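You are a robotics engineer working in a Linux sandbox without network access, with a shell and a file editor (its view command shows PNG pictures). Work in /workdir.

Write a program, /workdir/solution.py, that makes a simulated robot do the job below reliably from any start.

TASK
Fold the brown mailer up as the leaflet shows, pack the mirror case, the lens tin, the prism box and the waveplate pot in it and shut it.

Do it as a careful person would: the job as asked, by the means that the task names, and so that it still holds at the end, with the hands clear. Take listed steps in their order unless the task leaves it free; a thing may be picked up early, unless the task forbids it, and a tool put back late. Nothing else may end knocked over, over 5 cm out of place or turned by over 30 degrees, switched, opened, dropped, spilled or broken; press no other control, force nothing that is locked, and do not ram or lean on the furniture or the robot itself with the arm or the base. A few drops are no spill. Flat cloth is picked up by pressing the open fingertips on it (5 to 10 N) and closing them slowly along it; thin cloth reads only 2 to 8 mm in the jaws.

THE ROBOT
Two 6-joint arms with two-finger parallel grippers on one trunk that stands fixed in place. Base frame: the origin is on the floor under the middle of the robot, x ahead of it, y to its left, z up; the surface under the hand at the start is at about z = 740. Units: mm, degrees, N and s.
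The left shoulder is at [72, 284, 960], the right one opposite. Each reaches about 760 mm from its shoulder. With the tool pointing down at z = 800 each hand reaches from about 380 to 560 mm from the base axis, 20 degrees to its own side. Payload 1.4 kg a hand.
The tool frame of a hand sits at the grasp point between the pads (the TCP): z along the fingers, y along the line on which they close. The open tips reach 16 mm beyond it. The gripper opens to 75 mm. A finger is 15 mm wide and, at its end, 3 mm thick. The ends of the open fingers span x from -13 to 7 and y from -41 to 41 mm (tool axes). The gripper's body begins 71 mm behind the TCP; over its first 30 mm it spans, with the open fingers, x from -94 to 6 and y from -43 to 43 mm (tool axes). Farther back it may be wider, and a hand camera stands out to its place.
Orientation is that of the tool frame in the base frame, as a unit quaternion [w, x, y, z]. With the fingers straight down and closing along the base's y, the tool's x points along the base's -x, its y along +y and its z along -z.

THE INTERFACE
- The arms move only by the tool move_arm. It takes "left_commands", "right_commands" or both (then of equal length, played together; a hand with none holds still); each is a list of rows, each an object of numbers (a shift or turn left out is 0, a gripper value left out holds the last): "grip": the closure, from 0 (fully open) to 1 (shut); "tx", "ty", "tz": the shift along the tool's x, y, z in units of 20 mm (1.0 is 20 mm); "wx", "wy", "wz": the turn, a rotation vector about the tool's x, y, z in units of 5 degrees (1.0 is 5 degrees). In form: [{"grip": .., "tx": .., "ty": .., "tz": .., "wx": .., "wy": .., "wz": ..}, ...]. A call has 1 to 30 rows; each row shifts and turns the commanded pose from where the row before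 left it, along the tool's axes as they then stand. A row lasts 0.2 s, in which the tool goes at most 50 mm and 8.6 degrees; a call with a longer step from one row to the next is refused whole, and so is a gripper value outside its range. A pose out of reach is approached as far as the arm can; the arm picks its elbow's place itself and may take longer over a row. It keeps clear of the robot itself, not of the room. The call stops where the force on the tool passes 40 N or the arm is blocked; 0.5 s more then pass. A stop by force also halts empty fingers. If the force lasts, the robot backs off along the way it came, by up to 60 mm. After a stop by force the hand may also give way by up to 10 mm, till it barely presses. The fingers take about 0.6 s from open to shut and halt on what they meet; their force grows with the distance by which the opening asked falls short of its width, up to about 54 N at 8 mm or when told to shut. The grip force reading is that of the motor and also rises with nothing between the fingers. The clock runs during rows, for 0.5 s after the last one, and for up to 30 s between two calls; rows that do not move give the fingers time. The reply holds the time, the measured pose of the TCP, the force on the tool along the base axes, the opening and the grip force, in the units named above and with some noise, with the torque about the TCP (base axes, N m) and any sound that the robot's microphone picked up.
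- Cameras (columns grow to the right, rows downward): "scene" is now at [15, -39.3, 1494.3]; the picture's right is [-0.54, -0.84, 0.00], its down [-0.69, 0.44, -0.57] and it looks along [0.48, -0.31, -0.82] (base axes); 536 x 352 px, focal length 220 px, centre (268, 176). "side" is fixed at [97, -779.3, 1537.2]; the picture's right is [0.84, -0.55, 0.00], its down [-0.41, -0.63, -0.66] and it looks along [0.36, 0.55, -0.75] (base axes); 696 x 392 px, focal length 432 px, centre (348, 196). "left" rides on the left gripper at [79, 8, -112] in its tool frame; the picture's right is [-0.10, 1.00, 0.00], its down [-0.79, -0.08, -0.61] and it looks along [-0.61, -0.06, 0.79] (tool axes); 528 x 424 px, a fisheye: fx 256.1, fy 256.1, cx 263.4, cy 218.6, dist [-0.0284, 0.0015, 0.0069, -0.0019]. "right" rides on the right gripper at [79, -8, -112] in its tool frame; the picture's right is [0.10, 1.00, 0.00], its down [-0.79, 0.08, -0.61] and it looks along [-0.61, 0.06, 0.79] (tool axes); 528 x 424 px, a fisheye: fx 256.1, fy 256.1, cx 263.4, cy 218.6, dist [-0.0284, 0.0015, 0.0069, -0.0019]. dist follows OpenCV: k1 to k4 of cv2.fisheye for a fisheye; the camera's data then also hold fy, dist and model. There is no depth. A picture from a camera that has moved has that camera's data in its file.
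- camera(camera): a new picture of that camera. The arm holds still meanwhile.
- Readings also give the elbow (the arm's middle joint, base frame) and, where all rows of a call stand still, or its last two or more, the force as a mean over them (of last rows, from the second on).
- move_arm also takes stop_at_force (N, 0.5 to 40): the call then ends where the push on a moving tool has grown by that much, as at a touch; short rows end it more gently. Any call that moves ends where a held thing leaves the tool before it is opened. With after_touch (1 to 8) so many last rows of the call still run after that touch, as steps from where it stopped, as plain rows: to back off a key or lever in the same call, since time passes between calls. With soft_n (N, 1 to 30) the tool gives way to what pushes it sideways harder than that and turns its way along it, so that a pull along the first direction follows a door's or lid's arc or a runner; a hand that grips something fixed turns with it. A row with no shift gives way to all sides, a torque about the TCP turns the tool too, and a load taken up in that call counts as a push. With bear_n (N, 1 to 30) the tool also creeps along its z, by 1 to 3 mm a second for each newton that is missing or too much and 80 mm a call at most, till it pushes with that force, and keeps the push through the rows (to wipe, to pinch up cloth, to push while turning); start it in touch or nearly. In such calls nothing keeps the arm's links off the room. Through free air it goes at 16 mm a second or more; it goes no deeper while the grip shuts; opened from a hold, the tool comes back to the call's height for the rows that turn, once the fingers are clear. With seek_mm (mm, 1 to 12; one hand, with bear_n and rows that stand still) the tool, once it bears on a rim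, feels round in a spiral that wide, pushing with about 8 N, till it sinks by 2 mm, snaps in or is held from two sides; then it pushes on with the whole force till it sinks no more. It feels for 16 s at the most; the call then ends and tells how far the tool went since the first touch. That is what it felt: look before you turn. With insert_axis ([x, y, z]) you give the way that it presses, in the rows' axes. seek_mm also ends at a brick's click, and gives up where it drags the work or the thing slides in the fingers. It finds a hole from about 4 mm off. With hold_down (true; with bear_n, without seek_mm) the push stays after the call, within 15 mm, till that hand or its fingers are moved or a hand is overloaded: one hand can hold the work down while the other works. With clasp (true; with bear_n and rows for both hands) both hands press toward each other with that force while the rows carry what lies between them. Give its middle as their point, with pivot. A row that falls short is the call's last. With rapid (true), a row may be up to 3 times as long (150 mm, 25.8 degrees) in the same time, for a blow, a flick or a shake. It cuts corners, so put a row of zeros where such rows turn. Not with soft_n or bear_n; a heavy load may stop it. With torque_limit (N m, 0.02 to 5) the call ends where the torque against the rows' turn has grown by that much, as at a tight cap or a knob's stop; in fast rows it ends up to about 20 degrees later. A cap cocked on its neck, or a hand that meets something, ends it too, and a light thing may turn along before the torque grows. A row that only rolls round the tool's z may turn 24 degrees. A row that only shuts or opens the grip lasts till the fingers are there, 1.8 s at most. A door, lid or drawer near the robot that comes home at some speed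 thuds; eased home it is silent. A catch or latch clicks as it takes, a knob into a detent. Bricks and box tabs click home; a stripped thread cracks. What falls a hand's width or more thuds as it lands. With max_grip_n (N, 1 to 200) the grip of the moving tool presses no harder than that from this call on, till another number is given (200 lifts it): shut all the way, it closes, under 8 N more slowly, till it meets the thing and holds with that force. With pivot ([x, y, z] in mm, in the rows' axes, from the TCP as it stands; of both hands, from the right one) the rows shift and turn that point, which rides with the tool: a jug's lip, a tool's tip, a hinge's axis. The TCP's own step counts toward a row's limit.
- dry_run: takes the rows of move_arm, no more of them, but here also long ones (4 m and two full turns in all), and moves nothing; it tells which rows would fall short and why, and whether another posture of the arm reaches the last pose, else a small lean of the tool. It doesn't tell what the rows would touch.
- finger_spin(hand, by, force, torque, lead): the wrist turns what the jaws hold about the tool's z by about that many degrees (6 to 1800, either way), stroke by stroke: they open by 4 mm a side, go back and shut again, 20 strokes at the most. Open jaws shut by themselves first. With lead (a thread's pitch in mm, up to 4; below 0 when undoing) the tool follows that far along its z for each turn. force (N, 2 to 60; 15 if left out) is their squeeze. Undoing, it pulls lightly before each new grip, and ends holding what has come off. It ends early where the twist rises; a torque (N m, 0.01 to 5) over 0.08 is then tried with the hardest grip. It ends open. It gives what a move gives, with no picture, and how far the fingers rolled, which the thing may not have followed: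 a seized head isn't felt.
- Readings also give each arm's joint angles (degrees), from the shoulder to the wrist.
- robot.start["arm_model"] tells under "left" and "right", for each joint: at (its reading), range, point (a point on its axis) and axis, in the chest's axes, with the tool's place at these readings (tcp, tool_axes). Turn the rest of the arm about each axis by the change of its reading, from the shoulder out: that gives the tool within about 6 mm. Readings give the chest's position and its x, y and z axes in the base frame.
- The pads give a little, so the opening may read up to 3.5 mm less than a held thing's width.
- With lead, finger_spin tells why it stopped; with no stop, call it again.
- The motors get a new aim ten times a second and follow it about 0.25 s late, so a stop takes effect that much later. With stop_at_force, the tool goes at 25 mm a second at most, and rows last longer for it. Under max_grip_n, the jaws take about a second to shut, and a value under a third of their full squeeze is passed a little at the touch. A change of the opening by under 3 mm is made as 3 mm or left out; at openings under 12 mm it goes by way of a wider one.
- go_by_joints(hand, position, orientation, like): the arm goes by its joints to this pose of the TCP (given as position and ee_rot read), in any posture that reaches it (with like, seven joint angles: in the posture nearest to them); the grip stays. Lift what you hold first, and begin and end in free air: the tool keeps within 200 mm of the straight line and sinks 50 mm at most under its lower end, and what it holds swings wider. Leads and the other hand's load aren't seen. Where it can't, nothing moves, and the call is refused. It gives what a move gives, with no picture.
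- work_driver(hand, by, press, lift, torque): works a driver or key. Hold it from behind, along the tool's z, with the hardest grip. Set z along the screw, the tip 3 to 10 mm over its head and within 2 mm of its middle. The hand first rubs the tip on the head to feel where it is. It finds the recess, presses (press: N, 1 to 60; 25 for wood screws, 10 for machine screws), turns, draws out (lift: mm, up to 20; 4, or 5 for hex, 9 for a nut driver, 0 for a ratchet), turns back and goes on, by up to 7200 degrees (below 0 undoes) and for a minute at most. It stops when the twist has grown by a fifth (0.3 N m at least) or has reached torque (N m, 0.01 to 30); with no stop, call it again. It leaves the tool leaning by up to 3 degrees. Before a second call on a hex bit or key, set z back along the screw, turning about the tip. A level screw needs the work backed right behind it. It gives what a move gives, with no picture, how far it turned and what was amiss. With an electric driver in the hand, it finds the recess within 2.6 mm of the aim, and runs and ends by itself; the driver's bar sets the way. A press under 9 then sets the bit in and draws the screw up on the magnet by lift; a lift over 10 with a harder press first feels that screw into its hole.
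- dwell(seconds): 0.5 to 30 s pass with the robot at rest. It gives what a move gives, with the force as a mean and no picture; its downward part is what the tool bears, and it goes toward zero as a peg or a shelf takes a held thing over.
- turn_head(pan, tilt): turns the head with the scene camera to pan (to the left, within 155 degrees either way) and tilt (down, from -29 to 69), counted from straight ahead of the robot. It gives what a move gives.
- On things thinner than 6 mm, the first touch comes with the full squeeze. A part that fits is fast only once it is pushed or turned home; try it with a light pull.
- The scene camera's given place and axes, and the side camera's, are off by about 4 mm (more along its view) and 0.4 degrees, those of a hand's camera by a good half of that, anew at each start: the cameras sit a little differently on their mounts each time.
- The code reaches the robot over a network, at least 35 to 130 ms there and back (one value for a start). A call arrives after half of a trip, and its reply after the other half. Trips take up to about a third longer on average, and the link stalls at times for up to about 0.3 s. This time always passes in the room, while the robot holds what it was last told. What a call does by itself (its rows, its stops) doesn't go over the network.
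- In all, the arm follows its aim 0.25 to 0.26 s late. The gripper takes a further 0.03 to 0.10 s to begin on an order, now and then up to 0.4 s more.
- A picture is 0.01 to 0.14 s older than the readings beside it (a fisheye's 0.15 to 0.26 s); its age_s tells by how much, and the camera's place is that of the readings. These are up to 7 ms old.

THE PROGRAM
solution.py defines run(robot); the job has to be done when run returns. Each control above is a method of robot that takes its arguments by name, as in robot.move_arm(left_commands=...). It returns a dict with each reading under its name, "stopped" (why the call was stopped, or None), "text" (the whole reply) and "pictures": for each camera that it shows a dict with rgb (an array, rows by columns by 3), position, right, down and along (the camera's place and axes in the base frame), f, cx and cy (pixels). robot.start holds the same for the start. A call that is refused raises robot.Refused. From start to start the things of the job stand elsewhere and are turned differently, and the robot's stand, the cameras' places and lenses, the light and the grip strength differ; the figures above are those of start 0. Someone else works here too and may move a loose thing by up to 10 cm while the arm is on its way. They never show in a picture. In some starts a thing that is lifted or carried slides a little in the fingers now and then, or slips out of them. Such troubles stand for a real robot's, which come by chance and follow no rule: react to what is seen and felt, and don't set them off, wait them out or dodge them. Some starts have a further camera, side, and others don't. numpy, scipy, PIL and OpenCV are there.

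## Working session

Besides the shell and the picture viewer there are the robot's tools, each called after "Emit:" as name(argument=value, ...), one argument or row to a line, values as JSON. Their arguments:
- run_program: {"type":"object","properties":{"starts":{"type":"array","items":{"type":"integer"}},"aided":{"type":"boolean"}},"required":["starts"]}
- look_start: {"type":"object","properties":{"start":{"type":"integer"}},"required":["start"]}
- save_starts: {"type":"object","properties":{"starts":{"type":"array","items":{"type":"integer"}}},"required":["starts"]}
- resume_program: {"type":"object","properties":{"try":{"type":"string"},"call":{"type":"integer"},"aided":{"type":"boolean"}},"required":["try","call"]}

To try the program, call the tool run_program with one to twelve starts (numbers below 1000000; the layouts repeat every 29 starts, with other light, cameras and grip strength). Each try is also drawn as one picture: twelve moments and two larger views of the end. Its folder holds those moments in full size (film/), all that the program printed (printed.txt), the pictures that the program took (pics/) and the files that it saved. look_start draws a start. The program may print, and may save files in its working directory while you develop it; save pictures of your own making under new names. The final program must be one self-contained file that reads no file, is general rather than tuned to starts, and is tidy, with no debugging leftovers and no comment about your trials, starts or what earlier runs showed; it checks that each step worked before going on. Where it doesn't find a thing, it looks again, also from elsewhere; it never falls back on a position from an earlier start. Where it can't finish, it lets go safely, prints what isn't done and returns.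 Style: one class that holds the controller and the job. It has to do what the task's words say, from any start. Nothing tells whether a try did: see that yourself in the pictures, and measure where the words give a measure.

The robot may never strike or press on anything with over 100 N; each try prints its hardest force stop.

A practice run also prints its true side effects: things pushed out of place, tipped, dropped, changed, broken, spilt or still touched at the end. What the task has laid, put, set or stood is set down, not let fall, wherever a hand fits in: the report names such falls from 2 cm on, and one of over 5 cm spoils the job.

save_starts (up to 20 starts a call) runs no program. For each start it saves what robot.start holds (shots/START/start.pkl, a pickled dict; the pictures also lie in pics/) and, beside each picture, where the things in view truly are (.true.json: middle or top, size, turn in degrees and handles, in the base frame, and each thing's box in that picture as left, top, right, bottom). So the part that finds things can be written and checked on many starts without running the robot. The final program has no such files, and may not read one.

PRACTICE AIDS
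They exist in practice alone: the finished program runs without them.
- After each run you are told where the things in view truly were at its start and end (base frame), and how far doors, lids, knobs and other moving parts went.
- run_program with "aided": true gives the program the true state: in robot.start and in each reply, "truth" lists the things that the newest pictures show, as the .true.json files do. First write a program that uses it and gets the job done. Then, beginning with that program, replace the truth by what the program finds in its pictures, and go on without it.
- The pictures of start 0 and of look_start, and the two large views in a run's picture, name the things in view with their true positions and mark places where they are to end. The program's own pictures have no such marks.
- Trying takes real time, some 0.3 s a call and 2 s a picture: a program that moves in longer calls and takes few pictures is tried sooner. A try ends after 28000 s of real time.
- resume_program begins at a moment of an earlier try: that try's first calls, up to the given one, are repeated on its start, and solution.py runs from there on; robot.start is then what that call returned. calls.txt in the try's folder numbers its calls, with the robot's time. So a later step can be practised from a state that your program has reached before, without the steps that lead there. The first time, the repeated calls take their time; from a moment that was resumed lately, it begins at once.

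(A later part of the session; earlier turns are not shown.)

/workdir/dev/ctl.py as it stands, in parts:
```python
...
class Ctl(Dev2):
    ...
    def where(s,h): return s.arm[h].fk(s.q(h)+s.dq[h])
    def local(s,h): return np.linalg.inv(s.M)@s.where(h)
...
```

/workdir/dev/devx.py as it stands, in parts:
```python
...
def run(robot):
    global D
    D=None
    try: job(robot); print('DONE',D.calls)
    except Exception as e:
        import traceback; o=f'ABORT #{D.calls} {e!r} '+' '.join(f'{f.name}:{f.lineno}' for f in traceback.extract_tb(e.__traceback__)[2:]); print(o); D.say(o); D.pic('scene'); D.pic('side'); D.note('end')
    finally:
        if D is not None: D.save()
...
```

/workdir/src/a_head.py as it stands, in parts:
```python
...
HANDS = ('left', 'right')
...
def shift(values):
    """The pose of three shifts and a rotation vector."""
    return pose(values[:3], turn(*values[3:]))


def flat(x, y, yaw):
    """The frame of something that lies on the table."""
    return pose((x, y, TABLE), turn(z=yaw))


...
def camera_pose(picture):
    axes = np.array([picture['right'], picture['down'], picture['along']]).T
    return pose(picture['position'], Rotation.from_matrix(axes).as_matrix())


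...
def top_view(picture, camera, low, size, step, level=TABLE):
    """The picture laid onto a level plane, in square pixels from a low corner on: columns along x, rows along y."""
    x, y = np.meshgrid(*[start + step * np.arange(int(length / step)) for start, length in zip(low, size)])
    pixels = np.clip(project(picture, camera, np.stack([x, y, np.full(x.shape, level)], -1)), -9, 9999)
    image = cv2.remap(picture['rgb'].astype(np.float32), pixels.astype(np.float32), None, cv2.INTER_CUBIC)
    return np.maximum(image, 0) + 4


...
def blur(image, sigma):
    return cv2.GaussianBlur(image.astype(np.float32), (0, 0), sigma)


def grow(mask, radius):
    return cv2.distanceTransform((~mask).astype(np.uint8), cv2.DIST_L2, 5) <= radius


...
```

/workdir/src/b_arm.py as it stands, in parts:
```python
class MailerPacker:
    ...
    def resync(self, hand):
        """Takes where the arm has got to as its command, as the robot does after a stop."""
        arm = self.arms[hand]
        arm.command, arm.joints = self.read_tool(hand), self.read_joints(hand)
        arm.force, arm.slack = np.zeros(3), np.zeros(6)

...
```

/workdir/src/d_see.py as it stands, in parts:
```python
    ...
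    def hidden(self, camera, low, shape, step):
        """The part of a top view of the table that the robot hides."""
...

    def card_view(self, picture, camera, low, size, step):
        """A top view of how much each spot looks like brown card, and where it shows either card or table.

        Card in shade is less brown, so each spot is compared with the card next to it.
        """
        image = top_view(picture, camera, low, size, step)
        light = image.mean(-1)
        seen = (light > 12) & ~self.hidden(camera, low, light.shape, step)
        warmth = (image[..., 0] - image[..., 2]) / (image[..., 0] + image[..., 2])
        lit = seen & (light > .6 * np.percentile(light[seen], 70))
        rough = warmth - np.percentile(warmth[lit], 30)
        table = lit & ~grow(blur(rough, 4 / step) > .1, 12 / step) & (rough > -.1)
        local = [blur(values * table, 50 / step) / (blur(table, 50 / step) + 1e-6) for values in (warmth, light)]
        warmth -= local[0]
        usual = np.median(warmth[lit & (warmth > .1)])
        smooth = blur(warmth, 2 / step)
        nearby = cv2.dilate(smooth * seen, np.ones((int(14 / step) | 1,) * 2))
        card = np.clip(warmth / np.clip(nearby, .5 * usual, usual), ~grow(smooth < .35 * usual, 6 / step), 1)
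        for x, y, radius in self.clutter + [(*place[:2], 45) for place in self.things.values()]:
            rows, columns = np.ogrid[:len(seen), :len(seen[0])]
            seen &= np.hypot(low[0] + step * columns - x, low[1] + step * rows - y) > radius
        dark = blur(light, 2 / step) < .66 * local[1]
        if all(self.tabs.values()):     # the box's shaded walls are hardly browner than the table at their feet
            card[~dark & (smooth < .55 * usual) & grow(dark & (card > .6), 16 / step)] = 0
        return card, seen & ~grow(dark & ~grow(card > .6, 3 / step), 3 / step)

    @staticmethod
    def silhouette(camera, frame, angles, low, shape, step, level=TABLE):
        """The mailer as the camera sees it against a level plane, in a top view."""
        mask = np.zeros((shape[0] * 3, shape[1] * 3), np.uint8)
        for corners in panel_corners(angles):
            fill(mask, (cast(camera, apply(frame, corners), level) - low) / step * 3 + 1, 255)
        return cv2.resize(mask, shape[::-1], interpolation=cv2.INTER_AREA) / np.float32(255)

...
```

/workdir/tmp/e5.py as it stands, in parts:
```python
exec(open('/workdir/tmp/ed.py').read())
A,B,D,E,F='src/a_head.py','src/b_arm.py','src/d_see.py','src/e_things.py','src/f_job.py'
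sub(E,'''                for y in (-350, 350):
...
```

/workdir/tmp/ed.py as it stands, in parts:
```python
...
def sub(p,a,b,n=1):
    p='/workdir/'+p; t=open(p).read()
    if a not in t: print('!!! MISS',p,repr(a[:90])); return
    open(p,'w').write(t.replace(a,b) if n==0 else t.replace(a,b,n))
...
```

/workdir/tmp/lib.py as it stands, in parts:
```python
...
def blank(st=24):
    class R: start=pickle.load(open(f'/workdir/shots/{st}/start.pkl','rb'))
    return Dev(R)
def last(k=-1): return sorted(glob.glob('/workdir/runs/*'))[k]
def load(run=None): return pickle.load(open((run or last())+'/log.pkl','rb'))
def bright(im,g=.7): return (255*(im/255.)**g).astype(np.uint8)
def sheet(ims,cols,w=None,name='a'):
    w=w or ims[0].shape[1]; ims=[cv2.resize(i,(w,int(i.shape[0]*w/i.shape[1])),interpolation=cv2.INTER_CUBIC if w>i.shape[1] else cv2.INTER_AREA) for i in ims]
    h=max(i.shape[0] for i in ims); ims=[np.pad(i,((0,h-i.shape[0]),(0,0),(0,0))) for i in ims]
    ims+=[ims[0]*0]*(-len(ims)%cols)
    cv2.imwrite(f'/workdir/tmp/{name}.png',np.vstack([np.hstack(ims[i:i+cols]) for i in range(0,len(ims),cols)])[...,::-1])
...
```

```bash
cd /workdir; sed -n '/state 10/,$p' runs/094_start27/notes.txt | cut -c1-170 | head -70
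```

```text
== state 10 square the back wall call 247
T #251 d=0,0,0 RBE=89 RO=86 RT=94 RI=12 | r [101 -4 52] e[-1 -2 -4] F[0 1 4] w56.1
I #252 d=0,0,0 RO=89 RT=98 RI=49 | r [89 0 18] e[-5 3 5] F[0 -2 2] w41.7
pinch 14.1 #254 d=0,0,0 RT=71 RI=109 | r [106 0 18] e[1 3 1] F[0 2 0] w9.0
 >> 255 heard: click, click
drag #255 d=0,0,0 RT=85 RI=95 | r [105 3 9] e[1 6 1] F[0 0 19] w9.0
 fit 0.91 w760/2478/4716 LID~0(1) #259 d=-1,-0,-1
== state 11 roll the right side in call 259
 fit 0.90 LID~-0(1) #264 d=-1,-1,0 BW=88
pinch #267 d=-2,-2,0 | r [-68 -69 33] e[0 -2 -2] F[1 -1 1] w2.1
 fit 0.91 #269 d=-1,0,-0
T #273 d=-1,0,0 LBE=89 LO=86 LT=94 LI=11 | l [101 -4 52] e[0 -2 -4] F[0 -1 3] w55.8
I #274 d=-1,0,0 LO=89 LT=98 LI=51 | l [90 2 17] e[-3 5 4] F[1 0 2] w42.0
pinch 14.1 #276 d=-1,0,0 LT=76 LI=104 | l [103 2 18] e[-1 5 1] F[-1 1 0] w9.0
 >> 277 heard: click, click
drag #277 d=-1,0,0 LT=85 LI=96 | l [102 4 7] e[-2 7 -1] F[-1 0 16] w9.0
 fit 0.76 w7676/7664/9491/7789/5471/8030 LID~2(-0) #281 d=-4,-5,-2
RETRY roll the left side in #281
 fit 0.83 w3358/3438 LID~0(-0) #287 d=-2,1,0 FW=90
pinch #290 d=-3,-3,0 | r [-68 -70 34] e[0 -3 -1] F[1 0 2] w2.1
 fit 0.75 w9133/6702 #292 d=-4,-0,-1
T #295 d=-4,-0,-1 LO=90 | l [90 -3 63] e[-2 1 2] F[3 -1 1] w46.2
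I #296 d=-4,-0,-1 | l [96 -5 11] e[3 -2 -2] F[1 -1 0] w43.2
pinch 15.0 #298 d=-4,-0,-1 | l [109 -4 11] e[4 -1 -6] F[-1 1 1] w9.0
drag #299 d=-4,-0,-1 | l [106 -2 7] e[1 1 -1] F[-2 0 18] w9.3
pinch 17.6 #301 d=-4,-0,-1 tilt 1 | l [108 -4 10] e[3 -1 -7] F[0 2 1] w9.0
drag #302 d=-4,-0,-1 | l [105 -1 11] e[0 2 3] F[0 0 20] w9.3
pinch 38.7 #304 d=-4,-0,-1 | l [108 -3 11] e[3 0 -6] F[0 1 0] w8.7
drag #305 d=-4,-0,-1 | l [106 -1 13] e[2 2 5] F[-1 0 24] w8.7
pinch 22.0 #307 d=-4,-0,-1 | l [108 -3 13] e[3 0 -4] F[0 0 0] w9.0
drag #308 d=-4,-0,-1 | l [105 0 15] e[0 3 7] F[1 0 23] w9.0
pinch 29.3 #310 d=-4,-0,-1 | l [108 -4 12] e[3 -1 -5] F[1 0 0] w8.7
drag #311 d=-4,-0,-1 | l [105 -2 15] e[1 1 7] F[0 0 25] w8.7
pinch 39.1 #313 d=-4,-0,-1 | l [108 -5 11] e[3 -2 -6] F[0 1 0] w8.7
drag #314 d=-4,-0,-1 | l [105 -2 14] e[1 1 6] F[1 -2 25] w8.7
pinch 21.1 #316 d=-4,-0,-1 | l [108 -4 12] e[4 -1 -5] F[-1 -1 0] w9.0
drag #317 d=-4,-0,-1 | l [106 -1 14] e[1 2 6] F[1 -2 23] w9.0
pinch 28.8 #319 d=-4,1,-1 | l [108 -2 13] e[3 1 -4] F[0 0 0] w8.7
drag #320 d=-4,1,-1 | l [105 1 16] e[0 4 8] F[0 -1 25] w8.7
pinch 39.2 #322 d=-4,1,-1 | l [108 -2 12] e[3 1 -5] F[0 1 0] w8.7
drag #323 d=-4,1,-1 | l [106 0 15] e[1 3 7] F[1 0 24] w8.7
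pinch 21.1 #325 d=-4,1,-1 | l [108 -2 12] e[3 1 -5] F[0 0 0] w9.0
drag #326 d=-4,1,-1 | l [105 1 15] e[0 4 7] F[1 -2 23] w9.0
 fit 0.88 w4688/6403/8725 LID~1(-0) #330 d=0,1,0 BW=90
RETRY roll the left side in #330
T #333 d=0,1,0 | l [86 -4 64] e[-6 0 2] F[2 -1 0] w45.9
I #334 d=0,1,0 | l [95 -3 11] e[1 0 -3] F[1 -1 1] w42.9
pinch 35.5 #336 d=0,1,0 | l [105 -3 11] e[0 0 -6] F[-2 2 0] w8.7
drag #337 d=0,1,0 | l [102 -1 13] e[-3 2 5] F[-1 -1 24] w8.7
pinch 10.2 #339 d=0,1,0 | l [104 -4 11] e[0 -1 -6] F[-1 0 0] w9.3
drag #340 d=0,1,0 | l [103 -1 6] e[-2 2 -2] F[-2 0 18] w9.3
pinch 15.5 #342 d=0,1,0 tilt 1 | l [105 -5 12] e[0 -2 -5] F[0 0 0] w9.0
drag #343 d=0,1,0 | l [102 -1 8] e[-2 2 0] F[-1 0 19] w9.0
pinch 38.2 #345 d=0,1,0 | l [104 -3 14] e[-1 0 -3] F[-1 2 1] w8.7
drag #346 d=0,1,0 | l [102 0 17] e[-3 3 9] F[0 -1 25] w8.7
pinch 36.5 #348 d=0,1,0 | l [105 -2 13] e[0 1 -4] F[-1 1 0] w8.7
drag #349 d=0,1,0 | l [103 0 16] e[-2 3 8] F[0 -2 24] w8.7
pinch 10.4 #351 d=0,1,0 | l [105 -3 14] e[0 0 -3] F[-2 1 1] w9.3
drag #352 d=0,1,0 | l [103 0 14] e[-2 3 6] F[0 -1 23] w8.7
pinch 20.3 #354 d=0,1,0 | l [105 -4 12] e[0 -1 -5] F[-1 3 0] w9.0
drag #355 d=0,2,0 | l [103 -2 14] e[-2 1 6] F[0 -1 22] w9.0
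pinch 28.3 #357 d=0,2,0 | l [104 -5 12] e[0 -2 -5] F[0 1 0] w9.0
drag #358 d=0,2,0 | l [103 -2 15] e[-2 1 7] F[0 -1 23] w8.7
pinch 39.1 #360 d=0,2,0 | l [105 -3 14] e[0 0 -3] F[-1 0 0] w8.7
drag #361 d=0,2,0 | l [103 -1 16] e[-2 2 8] F[0 -1 22] w8.7
pinch 21.2 #363 d=0,2,0 | l [105 -4 13] e[0 -1 -4] F[-1 1 1] w9.0
drag #364 d=0,2,0 | l [102 -1 16] e[-2 2 8] F[-1 -1 22] w9.0
 fit 0.76 w8894/9178/11011/8910/7101/9021 LID~1(-0) #368 d=-3,-1,-1
RETRY roll the left side in #368
T #371 d=-3,-1,-1 | l [90 -4 67] e[-2 0 5] F[3 -1 1] w46.2
```

```bash
cd /workdir && sed -n '/state 19/,$p' runs/094_start3/notes.txt | cut -c1-190 | head -50;  for s in 9 12 22 3; do echo == $s; grep -E "SLIP|tidy|tidied|  !|ABORT" runs/094_start$s/notes.txt | cut -c1-130; done; sed -n 318,326p src/c_fold.py
```

```text
== state 19 pack the waveplate pot call 732
 fit 0.96 LID~-14(-17) #736 d=-0,-1,1
guide [0 2 2] #739 d=-1,-1,1 LID=-6 | l [-4 39 179] e[1 -3 -3] F[-1 2 0] w75.0
guide [0 1 4] #740 d=-1,-1,1 LID=17 | l [-5 -5 176] e[1 0 -5] F[-1 0 0] w75.0
guide [0 -5 2] #742 d=-1,-1,1 LID=44 | l [-6 -48 155] e[0 6 -3] F[0 3 2] w75.0
guide [0 5 -1] #744 d=-1,-1,1 LID=46 | l [-4 -45 155] e[2 -7 1] F[1 0 2] w52.0
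guide [0 6 5] #746 d=-1,-1,1 TK=76 | l [-2 -36 137] e[5 -5 -6] F[-2 1 1] w52.0
guide [0 7 6] #747 d=-1,-1,1 LID=50 TK=94 | l [-1 -31 124] e[5 -8 -6] F[-2 -2 2] w52.2
guide [0 8 6] #748 d=-1,-1,1 TK=113 | l [0 -22 114] e[6 -8 -5] F[1 -4 3] w52.2
guide [0 -10 -4] #750 d=-1,-1,1 TK=127 | l [-2 -15 103] e[4 13 5] F[0 0 4] w52.2
guide [0 -12 -12] #752 d=-1,-1,1 LW=94 | l [-7 -14 97] e[-1 32 27] F[1 -1 7] w52.0
hooking #753 d=-1,-1,1 LID=42 TK=123 | l [-9 -9 108] e[-2 31 25] F[2 0 6] w57.0
hooking #754 d=-1,-1,1 LID=50 TK=103 | l [-10 -23 105] e[-4 28 20] F[3 -1 8] w75.0
hooking #755 d=-1,-1,1 TK=109 | l [-13 -18 103] e[-7 35 26] F[3 -1 12] w75.0
 >> 760 stopped in row 14 (left hand): the force on the tool passed its limit at 43 N (the readings are from after the stop); the commanded pose is now the measured one
MISHAP shut the lid: stopped in row 14 (left hand): the force on the tool passed its limit at 43 N (the readings are from after the stop); the commanded pose is now the measured one #760 d=-
 fit 0.91 w751/751/752/4276 LID~90(30) TK~90(73) #773 d=-0,-0,0 LID=30
 fit 0.80 w3689/5024/3819/3626 LID~31(30) TK~55(73) #775 d=-1,1,1
RETRY shut the lid #777
 ! swing right risk 2.7 ends [144 -2]
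 fit 0.92 LID~32(30) #781 d=0,-1,0
guide [0 7 0] #785 d=-1,1,1 | l [-5 39 184] e[0 -8 1] F[1 -2 1] w74.8
guide [0 12 5] #787 d=-1,1,1 | l [-2 -10 176] e[4 -15 -6] F[2 -3 -2] w74.8
guide [0 4 4] #789 d=-1,1,1 LID=43 | l [-3 -44 157] e[3 -3 -4] F[-1 3 0] w74.8
guide [0 6 2] #790 d=-1,1,1 LID=45 | l [-1 -41 156] e[5 -7 -2] F[1 -1 1] w51.8
guide [0 1 6] #792 d=-1,1,1 TK=81 | l [0 -33 136] e[7 0 -7] F[0 0 0] w52.0
guide [0 0 6] #793 d=-1,1,1 LID=48 TK=97 | l [2 -27 125] e[8 0 -6] F[0 0 2] w52.0
guide [0 0 5] #794 d=-1,1,1 LID=51 TK=109 | l [4 -21 115] e[10 0 -5] F[1 -3 3] w52.0
guide [0 -12 -8] #796 d=-1,1,1 TK=125 | l [-1 -15 105] e[5 20 10] F[2 0 5] w52.0
guide [0 -12 -12] #798 d=-1,1,1 | l [-5 -12 99] e[2 34 29] F[3 -1 8] w52.5
hooking #799 d=-1,1,1 TK=123 LW=89 | l [-5 -15 104] e[2 26 20] F[4 0 10] w55.2
hooking #800 d=-1,1,1 TK=101 | l [-8 -22 106] e[-1 30 21] F[5 0 10] w75.0
hooking #801 d=-1,1,1 TK=110 | l [-13 -14 102] e[-7 38 26] F[4 0 12] w75.0
 ! swing left risk 42.6 ends [-22 -14]
pressed #806 d=-18,41,7 TK=88 LT=93 LI=86 | l [18 -62 53] e[18 -12 -15] F[0 0 4] w0.0
 ! swing left risk 6.3 ends [-22 143]
 fit 0.91 w883/883/783/1256 LID~44(30) TK~70(73) #811 d=-2,-3,1 LID=30 TK=73
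 fit 0.84 w3119/4037/3231/3396/16928/17452/17413/16637 LID~90(30) TK~90(73) #813 d=-1,2,1
== state 20 shut the lid call 815
== 9
SLIP mirror case left at 118 -> [-206.1 -11.7 9 ] yaw -55 tilt 180 #366
SLIP lens tin left at 118 -> [-172.6 -26.9 9 ] yaw -79 tilt 180 #438
SLIP prism box right at 130 -> [138.5 -26.4 9 ] yaw -85 tilt 0 #510
SLIP waveplate pot right at 118 -> [153.4 -21.2 9 ] yaw -3 tilt 180 #589
== 12
SLIP mirror case left at 118 -> [-184.2 81 9 ] yaw -172 tilt 180 #362
SLIP lens tin left at 85 -> [-55.9 -25.7 12 ] yaw -5 tilt 180 #434
SLIP prism box right at 75 -> [56.2 -25 12 ] yaw -93 tilt 180 #574
tidy prism box from [50 -43.3 21 ] #607 d=-0,1,-0
tidied #619 d=-0,1,0 true-est [22.2 -13 ] z752 yaw 174 tilt 180
SLIP waveplate pot right at 136 -> [147 -24.8 9 ] yaw 10 tilt 0 #644
== 22
SLIP mirror case left at 124 -> [-217 -25.7 9 ] yaw -138 tilt 180 #375
SLIP lens tin left at 75 -> [-60.2 -24.1 12 ] yaw -19 tilt 180 #447
tidy lens tin from [-58.7 -23.5 21 ] #480 d=-1,1,0
tidied #492 d=-1,-0,0 true-est [1.1 -4.8] z752 yaw -110 tilt 180
SLIP prism box right at 75 -> [56.7 -23.9 12 ] yaw 91 tilt 180 #517
tidy prism box from [-67 -43.4 21 ] #550 d=-1,-0,0
SLIP waveplate pot right at 118 -> [133.9 -25.3 9 ] yaw 99 tilt 0 #604
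== 3
SLIP mirror case left at 75 -> [-73.9 -20.5 29 ] yaw -86 tilt 90 #375
SLIP lens tin left at 136 -> [-168.2 -33.5 9 ] yaw -147 tilt 0 #515
SLIP prism box right at 85 -> [56 -27.8 12 ] yaw 91 tilt 180 #587
tidy prism box from [-9.4 -45.1 21 ] #620 d=-1,-1,1
SLIP waveplate pot right at 105 -> [281 -24 9] yaw -132 tilt 0 #674
            if self.tabs[worker] > 1:
                break
            width = np.clip(width + (.6 if squeeze > 24 else -1.1), 3, 9.3)
        self.move({worker: [aim((104.8, -35, 110), lean(90, 0, -20))]})
        if self.tabs[worker]:
            self.angles.update({f'{worker} outer wall': 90, f'{worker} wall top': 85, f'{worker} inner wall': 95,
                                'back wall': 89, 'front wall': 90})
        self.withdraw(worker)
```

```bash
cd /workdir && sed -n 62,160p src/d_see.py; cat > tmp/t5.py <<'EOF'
exec(open('/workdir/tmp/lib.py').read())
L=load('/workdir/runs/094_start27'); s=blank(27); ims=[]
for c in (259,281,330):
    e=[e for e in L if e['call']==c][0]; pic=e['reply']['pictures']['scene']; cam=camera_pose(pic)@shift(e['eye'])
    s.now=e['now']; s.things=e['things']; s.clutter=e['clutter']; s.tabs={'left':2*(c==281),'right':2}
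    for h in HANDS: s.arms[h].errors=e['errors'][h]; s.resync(h)
    low=np.array([180.,-330]); card,seen=s.card_view(pic,cam,low,(560,660),2.)
    tv=bright(np.clip(top_view(pic,cam,low,(560,660),2.),0,255))
    cv=np.dstack([card*255]*3).astype(np.uint8); cv[~seen]=(0,0,120)
    ims+=[np.ascontiguousarray(np.rot90(tv)[:,::-1]),np.ascontiguousarray(np.rot90(cv)[:,::-1])]
sheet(ims[::2]+ims[1::2],3,440)
EOF
python3 tmp/t5.py
```

```text
        evidence, middle, best = ((2 * card - 1) * seen).astype(np.float32), apply(self.mailer, MIDDLE)[:2], []
        for yaw in yaws:
            frame = flat(*middle, yaw) @ pose(np.negative(MIDDLE))
            template = self.silhouette(camera, frame, angles, middle - 390, (130, 130), step)
            _, score, _, corner = cv2.minMaxLoc(cv2.matchTemplate(evidence, template, cv2.TM_CCORR))
            best.append((score, *(frame[:2, 3] + low + np.multiply(corner, step) + 390 - middle), yaw))
        return flat(*max(best)[1:])

    def fit_mailer(self, picture, camera, mailer, angles, spreads):
        """Fits the mailer's silhouette from a frame and angles on. spreads names what may change: creases,
        'place' or the 'camera'. The result tells how much of the outline agrees with the card that is seen.
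        """
        step, low = 2., mailer[:2, 3] + 40 * mailer[:2, 1] - 380
        card, seen = self.card_view(picture, camera, low, (760, 760), step)
        surely = np.clip((card - .35) / .55, 0, 1)     # the card casts a warm glow on the table next to it
        measured = [name for name in spreads if name in PANELS]
        spread = np.r_[np.full(3, spreads.get('place', 0.)), spreads.get('camera', 0.) * np.r_[4, 4, 6, .4, .4, .4],
                       [spreads[name] for name in measured], 1]
        nudges = np.r_[1, 1, .4, 1, 1, 3, .08, .08, .3,
                       [.4 if name in ('back wall', 'lid') else 1.5 for name in measured], 0]
        free = np.flatnonzero(spread)

        def state(values):
            changed = {name: angles.get(name, 0) + value for name, value in zip(measured, values[9:])}
            return mailer @ shift([*values[:2], 0, 0, 0, values[2]]), {**angles, **changed}

        def drawn(values):
            frame, folds = state(values)
            return self.silhouette(camera, inverse(camera @ shift(values[3:9]) @ inverse(camera)) @ frame, folds,
                                   low, card.shape, step)

        def missed(values, sigma):
            model = drawn(values)
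            edge = np.hypot(*np.gradient(blur(model, 1), step))
            return model, edge, blur((surely - blur(model, 1) - values[-1] * edge) * seen, sigma)

        def cost(values, miss, limit):
            return limit ** 2 * np.arctan((miss / limit) ** 2).sum() + ((values[free] / spread[free]) ** 2).sum()

        values = np.zeros(len(spread))
        for sigma, limit in [(8, 1), (8, 1), (5, .5), (5, .5), (3, .3), (2, .3), (1.5, .2), (1, .2), (1, .2)]:
            model, edge, miss = missed(values, sigma)
            changes = [(drawn(values + nudges * (np.arange(len(values)) == i)) - model) / nudges[i] for i in free[:-1]]
            slopes = np.array([blur(blur(change, 1) * seen, sigma) for change in changes] + [blur(edge * seen, sigma)])
            slopes, prior = slopes.reshape(len(free), -1), 1 / spread[free] ** 2
            weighted = slopes / (1 + (miss.ravel() / limit) ** 4)
            stride = np.zeros(len(values))
            stride[free] = np.linalg.solve(weighted @ slopes.T + np.diag(prior),
                                           weighted @ miss.ravel() - prior * values[free])
            values = min((values + share * stride for share in (0, .3, 1, 1.8)),
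                         key=lambda tried: cost(tried, missed(tried, sigma)[2], limit))
        model = drawn(values) > .5
        wrong = (model != (card > .5)) & seen
        rim = grow(model, 5) & grow(~model, 5) & seen
        return SimpleNamespace(state=state(values), eye=values[3:9], agrees=1 - wrong[rim].mean(),
                               wrong=wrong.sum() + 6 * ((values[9:-1] / spread[9:-1]) ** 2).sum())

    def locate(self, *outcomes, hand=None, **spreads):
        """Finds the mailer again, with the scene camera or a hand's, and tells whether it lies where it did.

        The outcomes are sets of angles that its creases may have by now. The spreads name the
        creases to be measured, with how many degrees they may be off those.
        """
        spreads = {'place': 10, **creases(**spreads)}
        if any(self.tabs.values()):     # a locked side keeps the front and back walls square
            spreads = {name: spread for name, spread in spreads.items() if name not in ('front wall', 'back wall')}
        guesses = [{**self.angles, **outcome} for outcome in outcomes or [{}]]
        for pan in (0, 0, 25, -25):
            picture, camera = self.look(hand) if hand else self.glance(pan)
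            fits = [self.fit_mailer(picture, camera, self.mailer, angles, spreads) for angles in guesses]
            if max(fit.agrees for fit in fits) < .86:
                yaws = yaw_of(self.mailer) + np.arange(-60, 61, 4)
                for angles in guesses:
                    rough = self.search_mailer(picture, camera, angles, yaws)
                    rough = self.fit_mailer(picture, camera, rough, angles, {'place': 20}).state[0]
                    fits.append(self.fit_mailer(picture, camera, rough, angles, spreads))
            fit = min(fits, key=lambda fit: fit.wrong)
            self.report(fits, fit, spreads)
            if fit.agrees > .7:
                change = inverse(self.mailer) @ fit.state[0]
                self.mailer, self.angles = fit.state
                return np.hypot(*change[:2, 3]) < 14 and abs(yaw_of(change)) < 5
        raise RuntimeError('the mailer is not to be seen as it should be')

    def survey(self):
        """Finds the flat blank, and what else on the table looks like card."""
        self.home()
        picture, camera = self.glance()
        self.mailer = self.search_mailer(picture, camera, {}, range(0, 360, 4))
        self.locate(place=20)
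        card, seen = self.card_view(picture, camera, MAP_LOW, MAP_SIZE, MAP_STEP)
        blank = grow(self.silhouette(camera, self.mailer, {}, MAP_LOW, card.shape, MAP_STEP) > 0, 12 / MAP_STEP)
        count, patches = cv2.connectedComponents(((card > .5) & seen & ~blank).astype(np.uint8))
        for patch in range(1, count):
            (x, y), radius = cv2.minEnclosingCircle(np.argwhere(patches == patch)[:, ::-1].astype(np.float32))
            x, y = MAP_LOW + MAP_STEP * np.array([x, y])
            if x > 600 and abs(y) < 450 and radius > 3:
                self.clutter.append((x, y, MAP_STEP * radius + 8))
```

View /workdir/tmp/a.png

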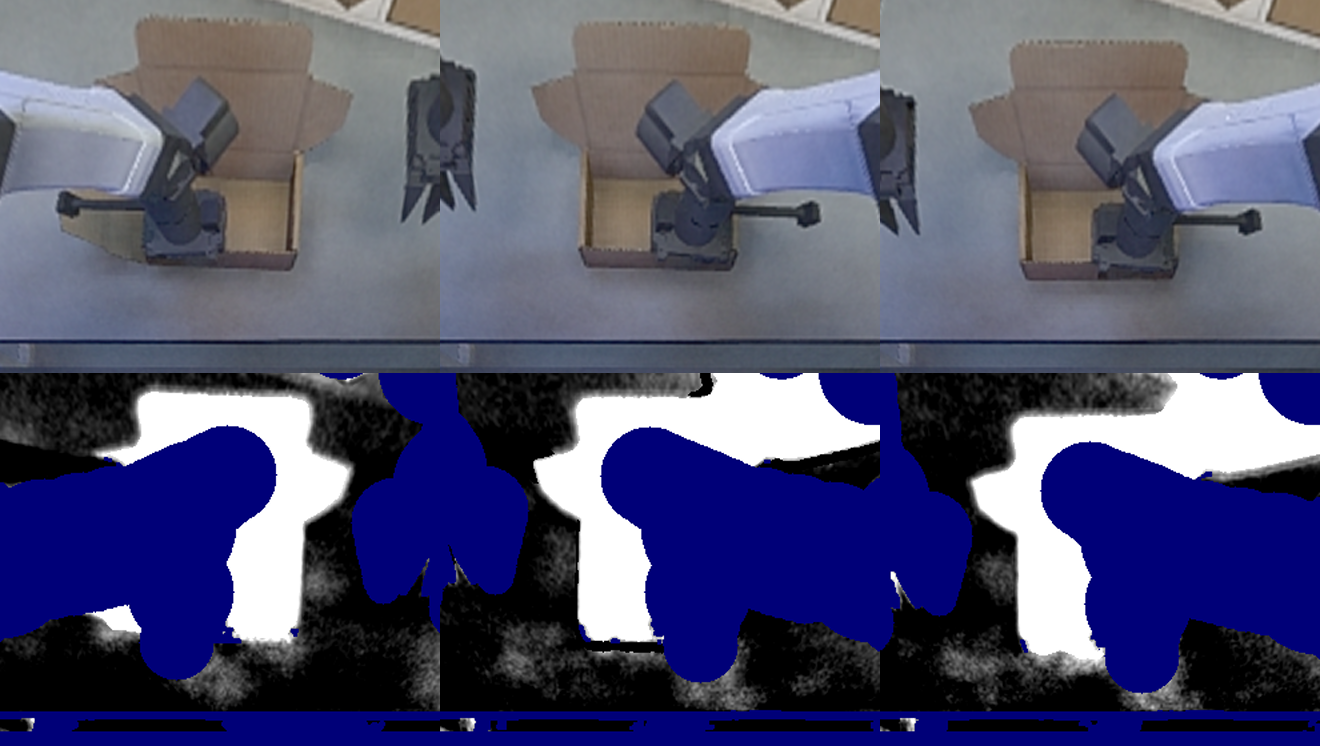

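```bash
cd /workdir && cat > tmp/t6.py <<'EOF'
exec(open('/workdir/tmp/lib.py').read())
L=load('/workdir/runs/094_start27'); s=blank(27); ims=[]
e=[e for e in L if e['call']==281][0]; pic=e['reply']['pictures']['scene']; cam=camera_pose(pic)@shift(e['eye'])
s.now=e['now']
for h in HANDS: s.arms[h].errors=e['errors'][h]; s.resync(h)
step=2.; low=e['mailer'][:2,3]+40*e['mailer'][:2,1]-380
image=top_view(pic,cam,low,(760,760),step); light=image.mean(-1)
seen=(light>12)&~s.hidden(cam,low,light.shape,step)
warmth=(image[...,0]-image[...,2])/(image[...,0]+image[...,2]); lit=seen&(light>.6*np.percentile(light[seen],70))
rough=warmth-np.percentile(warmth[lit],30)
np.set_printoptions(linewidth=200)
print((np.where(seen,blur(rough,2),np.nan)[10::20,10::20].T[::-1,::-1]*100).round().astype(object).tolist().__repr__().replace('nan','.').replace('.0','').replace('], ','\n').replace(',',''))
EOF
python3 tmp/t6.py
```

```text
[[. 6 6 6 6 7 8 7 10 13 22 25 16 37 38 13 17 13 13
[. . 6 6 6 7 7 8 10 12 13 15 15 33 36 17 37 37 37
[. . 7 7 7 6 7 8 9 10 11 11 12 14 15 13 36 37 37
[. . 7 6 6 6 21 22 22 25 26 29 31 11 11 10 10 18 16
[. . . 4 4 5 18 21 . . 29 32 32 10 10 10 11 9 -1
[. . . 2 4 22 21 . . . . . . 2 2 -1 -4 -5 -12
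[. . . . 1 21 20 . . . . . . . . . . . -6
[. . . . . -3 14 18 . . . . . . . . . . .
[. -7 . . -4 -1 15 23 17 . . . . . . . . . .
[. . . . -4 -1 16 32 33 . . . . . . . . . .
[. -7 -6 -7 -5 -3 18 30 31 . . . . . . . . . .
[. -6 -6 -4 -3 -2 9 17 18 . . . 2 -2 1 2 . . .
[-9 -9 -6 -4 -2 -1 -0 5 6 4 . . 4 0 1 2 3 4 .
[-10 -10 -7 -5 -1 -2 -1 -1 0 -0 . . 4 0 1 2 1 3 .
[-14 -13 -10 -7 -5 -4 -3 -2 -2 -2 3 5 6 1 -1 -2 -1 0 .
[-26 -6 -3 -10 -12 -14 -12 -13 -12 -9 -6 -7 -8 -9 -9 -9 -9 -7 .
[. . . . . . . . . . . . . . . . . . .
[. . . . . . . . . . . . . . . . . . .
[. . . . . . . . . . . . . . . . . . .]]
```

```bash
cd /workdir && cat > tmp/t7.py <<'EOF'
exec(open('/workdir/tmp/lib.py').read())
import inspect,textwrap
from multiprocessing import Pool
cv2.setNumThreads(1)
src=open('/workdir/src/d_see.py').read(); src=textwrap.dedent(src[src.index('    def card_view'):src.index('    @staticmethod\n    def silhouette')])
a=src.index('    table = lit'); b=src.index('    warmth -= local[0]')
V={}
for n in (1,2,3):
    ns={}; exec(src[:a]+f'    for _ in range({n}):\n'+textwrap.indent(src[a:b],'    ')+'        rough = warmth - local[0]\n'+src[b:],globals(),ns); V[n]=ns['card_view']
def one(run):
    L=load(run); s=blank(); out=[]; k=0
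    for e in L:
        P=e['reply'].get('pictures',{})
        if e['name']!='camera' or 'fits' not in e or 'clutter' not in e: continue
        k+=1
        if k%5 and 'scene' in P and not ('start27' in run and '094' in run): continue
        if 'scene' not in P: continue
        pic=P['scene']; cam=camera_pose(pic)@shift(e['fits'][0][2]); s.now=e['now']; s.things=e['things']; s.clutter=e['clutter']
        fr,ang=e['fits'][0][4]
        s.tabs={h:2*(ang.get(h+' outer wall',0)>80) for h in HANDS}
        for h in HANDS: s.arms[h].errors=np.r_[e['errors'][h],0,0,0][:19]; s.resync(h)
        low=fr[:2,3]+40*fr[:2,1]-380; model=s.silhouette(cam,fr,ang,low,(380,380),2.)>.5; rim=grow(model,5)&grow(~model,5); r=[]
        for n in V:
            card,seen=V[n](s,pic,cam,low,(760,760),2.); w=(model!=(card>.5))&seen; r+=[int(w.sum()),round(float(1-w[rim&seen].mean()),3)]
        out.append((run.split('/')[-1],e['call'],*r))
    return out
runs=sorted(r for p in ('073','074','075','081','083','093','094') for r in glob.glob(f'/workdir/runs/{p}*') if os.path.exists(r+'/log.pkl'))
R=sum(Pool(2).map(one,runs,1),[]); pickle.dump(R,open('/workdir/tmp/t7.pkl','wb'))
A=np.array([r[2:] for r in R]); print(len(runs),len(R))
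for q in (1,10,50,90,99,100): print(q,np.percentile(A,q,axis=0).round(3).tolist())
print('worse'); [print(r) for r in sorted(R,key=lambda r:r[5]-r[3])[:8]]
print('better'); [print(r) for r in sorted(R,key=lambda r:r[3]-r[5])[:8]]
print('most wrong'); [print(r) for r in sorted(R,key=lambda r:-r[4])[:8]]
EOF
time timeout 560 python3 tmp/t7.py
```

```text
57 577
1 [198.32, 0.807, 209.88, 0.765, 216.28, 0.752]
10 [332.6, 0.906, 329.6, 0.904, 329.6, 0.903]
50 [563.0, 0.937, 599.0, 0.937, 600.0, 0.936]
90 [1437.4, 0.959, 1595.6, 0.958, 1596.2, 0.959]
99 [2955.12, 0.968, 4044.64, 0.967, 6342.6, 0.967]
100 [10111.0, 0.974, 6729.0, 0.974, 10679.0, 0.973]
worse
('081_start108', 161, 436, 0.92, 5630, 0.824, 9311, 0.798)
('093_start17', 200, 2922, 0.758, 6021, 0.706, 6297, 0.698)
('075_start41', 160, 1225, 0.826, 3459, 0.775, 5820, 0.753)
('094_start12', 160, 1783, 0.81, 4030, 0.763, 6487, 0.741)
('093_start12', 159, 1831, 0.802, 4091, 0.766, 6548, 0.748)
('083_start215', 300, 744, 0.913, 1627, 0.885, 3047, 0.877)
('083_start216', 194, 1758, 0.905, 3119, 0.878, 3570, 0.868)
('094_start12', 98, 1848, 0.921, 4006, 0.894, 10679, 0.869)
better
('094_start27', 292, 10111, 0.702, 5270, 0.734, 4405, 0.733)
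('094_start27', 281, 9069, 0.705, 6729, 0.726, 5010, 0.725)
('094_start27', 224, 2055, 0.893, 1768, 0.911, 1767, 0.911)
('093_start0', 321, 538, 0.897, 443, 0.914, 460, 0.91)
('094_start27', 229, 1418, 0.89, 1287, 0.904, 1320, 0.903)
('094_start27', 217, 1607, 0.903, 1396, 0.916, 1403, 0.915)
('075_start34', 222, 1022, 0.933, 689, 0.945, 701, 0.944)
('073_start20', 346, 815, 0.903, 753, 0.914, 745, 0.916)
most wrong
('094_start27', 281, 9069, 0.705, 6729, 0.726, 5010, 0.725)
('093_start17', 200, 2922, 0.758, 6021, 0.706, 6297, 0.698)
('081_start108', 161, 436, 0.92, 5630, 0.824, 9311, 0.798)
('094_start27', 292, 10111, 0.702, 5270, 0.734, 4405, 0.733)
('094_start27', 368, 7962, 0.747, 4293, 0.752, 3838, 0.753)
('093_start12', 159, 1831, 0.802, 4091, 0.766, 6548, 0.748)
('094_start12', 160, 1783, 0.81, 4030, 0.763, 6487, 0.741)
('094_start12', 98, 1848, 0.921, 4006, 0.894, 10679, 0.869)
real	1m25.327s
user	2m31.608s
sys	0m11.372s
```

```bash
cd /workdir && python3 - <<'EOF'
t=open('tmp/t7.py').read()
a=t.index('for n in (1,2,3):'); b=t.index('def one(run)')
t=t[:a]+'''first=src[a:src.index('    local = [')]
plane="""    grid = np.dstack([np.ones(light.shape), *np.indices(light.shape)])
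    rough = warmth - grid @ np.linalg.lstsq(grid[table][::9], warmth[table][::9], rcond=None)[0]
"""
def mk(mid):
    ns={}; exec(src[:a]+mid+src[src.index('    local = ['):],globals(),ns); return ns['card_view']
V={0:mk(first),1:mk(first+plane+first),2:mk(first+"    table |= lit & ~grow(self.expected, 45 / step) & ~grow(blur(rough, 4 / step) > .2, 12 / step) & (rough > -.1)\\n")}
'''+t[b:]
t=t.replace("rim=grow(model,5)","s.expected=model; rim=grow(model,5)")
t=t[:t.index("print('worse')")]+'''for k in (5,7):
    print('worse',k); [print(r) for r in sorted(R,key=lambda r:r[k]-r[3])[:6]]
    print('better'); [print(r) for r in sorted(R,key=lambda r:r[3]-r[k])[:5]]
'''
open('tmp/t8.py','w').write(t)
EOF
time timeout 560 python3 tmp/t8.py
```

```text
57 577
1 [198.32, 0.807, 199.12, 0.776, 202.64, 0.807]
10 [332.6, 0.906, 329.6, 0.902, 320.2, 0.906]
50 [563.0, 0.937, 584.0, 0.936, 549.0, 0.937]
90 [1437.4, 0.959, 1472.8, 0.959, 1380.6, 0.959]
99 [2955.12, 0.968, 2506.88, 0.967, 2317.72, 0.967]
100 [10111.0, 0.974, 3169.0, 0.974, 3442.0, 0.973]
worse 5
('083_start215', 300, 744, 0.913, 3169, 0.863, 735, 0.913)
('094_start12', 160, 1783, 0.81, 1043, 0.777, 1784, 0.81)
('075_start41', 160, 1225, 0.826, 884, 0.797, 1225, 0.826)
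('093_start12', 159, 1831, 0.802, 1046, 0.774, 1831, 0.802)
('073_start14', 321, 509, 0.93, 471, 0.906, 462, 0.908)
('083_start214', 306, 884, 0.902, 1369, 0.878, 875, 0.903)
better
('093_start12', 97, 2037, 0.911, 502, 0.945, 2037, 0.911)
('094_start27', 292, 10111, 0.702, 2891, 0.732, 3193, 0.733)
('094_start27', 281, 9069, 0.705, 3141, 0.732, 3442, 0.739)
('094_start12', 98, 1848, 0.921, 501, 0.945, 1848, 0.921)
('093_start0', 321, 538, 0.897, 433, 0.916, 478, 0.906)
worse 7
('073_start14', 321, 509, 0.93, 471, 0.906, 462, 0.908)
('094_start27', 330, 3142, 0.912, 637, 0.908, 948, 0.902)
('074_start58', 326, 348, 0.931, 366, 0.927, 390, 0.922)
('094_start27', 406, 3060, 0.906, 676, 0.898, 896, 0.897)
('073_start19', 280, 468, 0.95, 401, 0.946, 426, 0.942)
('081_start206', 298, 526, 0.928, 495, 0.926, 542, 0.923)
better
('094_start27', 281, 9069, 0.705, 3141, 0.732, 3442, 0.739)
('094_start27', 292, 10111, 0.702, 2891, 0.732, 3193, 0.733)
('093_start2', 221, 616, 0.915, 554, 0.921, 508, 0.926)
('075_start34', 222, 1022, 0.933, 687, 0.945, 729, 0.944)
('081_start208', 214, 1205, 0.914, 1125, 0.92, 980, 0.924)
real	1m3.926s
user	1m52.404s
sys	0m10.446s
```

```bash
cd /workdir && cat > tmp/e6.py <<'EOF'
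exec(open('/workdir/tmp/ed.py').read())
A,B,C,D,E,F='src/a_head.py','src/b_arm.py','src/c_fold.py','src/d_see.py','src/e_things.py','src/f_job.py'
sub(D,'''    def card_view(self, picture, camera, low, size, step):
        """A top view of how much each spot looks like brown card, and where it shows either card or table.

        Card in shade is less brown, so each spot is compared with the card next to it.
''','''    def card_view(self, picture, camera, low, size, step, afar=False):
        """A top view of how much each spot looks like brown card, and where it shows either card or table.

        Card in shade is less brown, so each spot is compared with the card next to it. The table's hue
        changes with the light, and may be warmer in the parts that are known to lie afar from the mailer.
''')
sub(D,'''        table = lit & ~grow(blur(rough, 4 / step) > .1, 12 / step) & (rough > -.1)
''','''        table = lit & ~grow(blur(rough, 4 / step) > np.where(afar, .2, .1), 12 / step) & (rough > -.1)
''')
sub(D,'''        card, seen = self.card_view(picture, camera, low, (760, 760), step)
''','''        near = sum(self.silhouette(camera, mailer, folds, low, (380, 380), step) for folds in ({}, angles)) > 0
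        card, seen = self.card_view(picture, camera, low, (760, 760), step, ~grow(near, 30 / step))
''')
EOF
python3 tmp/e6.py; cp old/src_087/d_see.py tmp/d_old.py; cat > tmp/t9.py <<'EOF'
exec(open('/workdir/tmp/lib.py').read())
import textwrap
from multiprocessing import Pool
cv2.setNumThreads(1)
def one(run):
    L=load(run); s=blank(); out=[]; k=0
    for e in L:
        P=e['reply'].get('pictures',{})
        if e['name']!='camera' or 'fits' not in e or 'clutter' not in e or 'scene' not in P: continue
        k+=1
        if k%5!=2 and not ('094_start27' in run): continue
        pic=P['scene']; cam=camera_pose(pic)@shift(e['fits'][0][2]); s.now=e['now']; s.things=e['things']; s.clutter=e['clutter']
        fr,ang=e['fits'][0][4]
        if '094_start27' in run and e['call']>280: ang={**ang,'left outer wall':90,'left wall top':85,'left inner wall':95}; m=e['T']['brown mailer']; fr=flat(m['centre'][0],m['centre'][1],m['yaw'])
        s.tabs={h:2*(ang.get(h+' outer wall',0)>80) for h in HANDS}
        for h in HANDS: s.arms[h].errors=np.r_[e['errors'][h],0,0,0][:19]; s.resync(h)
        low=fr[:2,3]+40*fr[:2,1]-380; model=s.silhouette(cam,fr,ang,low,(380,380),2.)>.5; rim=grow(model,5)&grow(~model,5); r=[]
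        near=model|(s.silhouette(cam,fr,{},low,(380,380),2.)>0)
        for afar in (False,~grow(near,15)):
            card,seen=s.card_view(pic,cam,low,(760,760),2.,afar); w=(model!=(card>.5))&seen; r+=[int(w.sum()),round(float(1-w[rim&seen].mean()),3)]
        out.append((run.split('/')[-1],e['call'],*r))
    return out
runs=sorted(r for p in ('070','073','074','075','081','083','086','093','094') for r in glob.glob(f'/workdir/runs/{p}*') if os.path.exists(r+'/log.pkl'))
R=sum(Pool(2).map(one,runs,1),[])
A=np.array([r[2:] for r in R]); print(len(runs),len(R))
for q in (1,10,50,90,99,100): print(q,np.percentile(A,q,axis=0).round(3).tolist())
print('worse'); [print(r) for r in sorted(R,key=lambda r:r[5]-r[3])[:5]+sorted(R,key=lambda r:r[2]-r[4])[:4]]
print('27'); [print(r) for r in R if r[0]=='094_start27' and r[1]>200]
EOF
time timeout 560 python3 tmp/t9.py
```

```text
75 807
1 [199.14, 0.816, 197.36, 0.825]
10 [350.6, 0.896, 341.6, 0.897]
50 [625.0, 0.935, 609.0, 0.936]
90 [1467.8, 0.958, 1381.4, 0.958]
99 [2421.88, 0.967, 2125.82, 0.967]
100 [7296.0, 0.97, 3289.0, 0.97]
worse
('094_start27', 330, 3220, 0.871, 1212, 0.842)
('094_start27', 292, 7147, 0.874, 1306, 0.847)
('094_start27', 406, 3351, 0.861, 1212, 0.838)
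('094_start27', 368, 5510, 0.898, 1082, 0.882)
('086_start223', 334, 529, 0.913, 596, 0.904)
('086_start223', 334, 529, 0.913, 596, 0.904)
('074_start54', 330, 315, 0.941, 351, 0.936)
('070_start1', 311, 426, 0.934, 458, 0.928)
('073_start19', 292, 434, 0.934, 455, 0.93)
27
('094_start27', 202, 856, 0.919, 842, 0.92)
('094_start27', 207, 1338, 0.91, 1043, 0.914)
('094_start27', 217, 1607, 0.903, 1001, 0.919)
('094_start27', 224, 2055, 0.893, 1596, 0.9)
('094_start27', 229, 1418, 0.89, 1320, 0.896)
('094_start27', 234, 460, 0.941, 411, 0.946)
('094_start27', 241, 739, 0.926, 690, 0.929)
('094_start27', 247, 788, 0.922, 695, 0.924)
('094_start27', 259, 744, 0.913, 567, 0.915)
('094_start27', 264, 1263, 0.899, 879, 0.905)
('094_start27', 269, 1595, 0.903, 1099, 0.907)
('094_start27', 281, 7296, 0.786, 1164, 0.883)
('094_start27', 287, 1369, 0.921, 696, 0.917)
('094_start27', 292, 7147, 0.874, 1306, 0.847)
('094_start27', 330, 3220, 0.871, 1212, 0.842)
('094_start27', 368, 5510, 0.898, 1082, 0.882)
('094_start27', 406, 3351, 0.861, 1212, 0.838)
real	0m59.799s
user	1m44.098s
sys	0m10.121s
```

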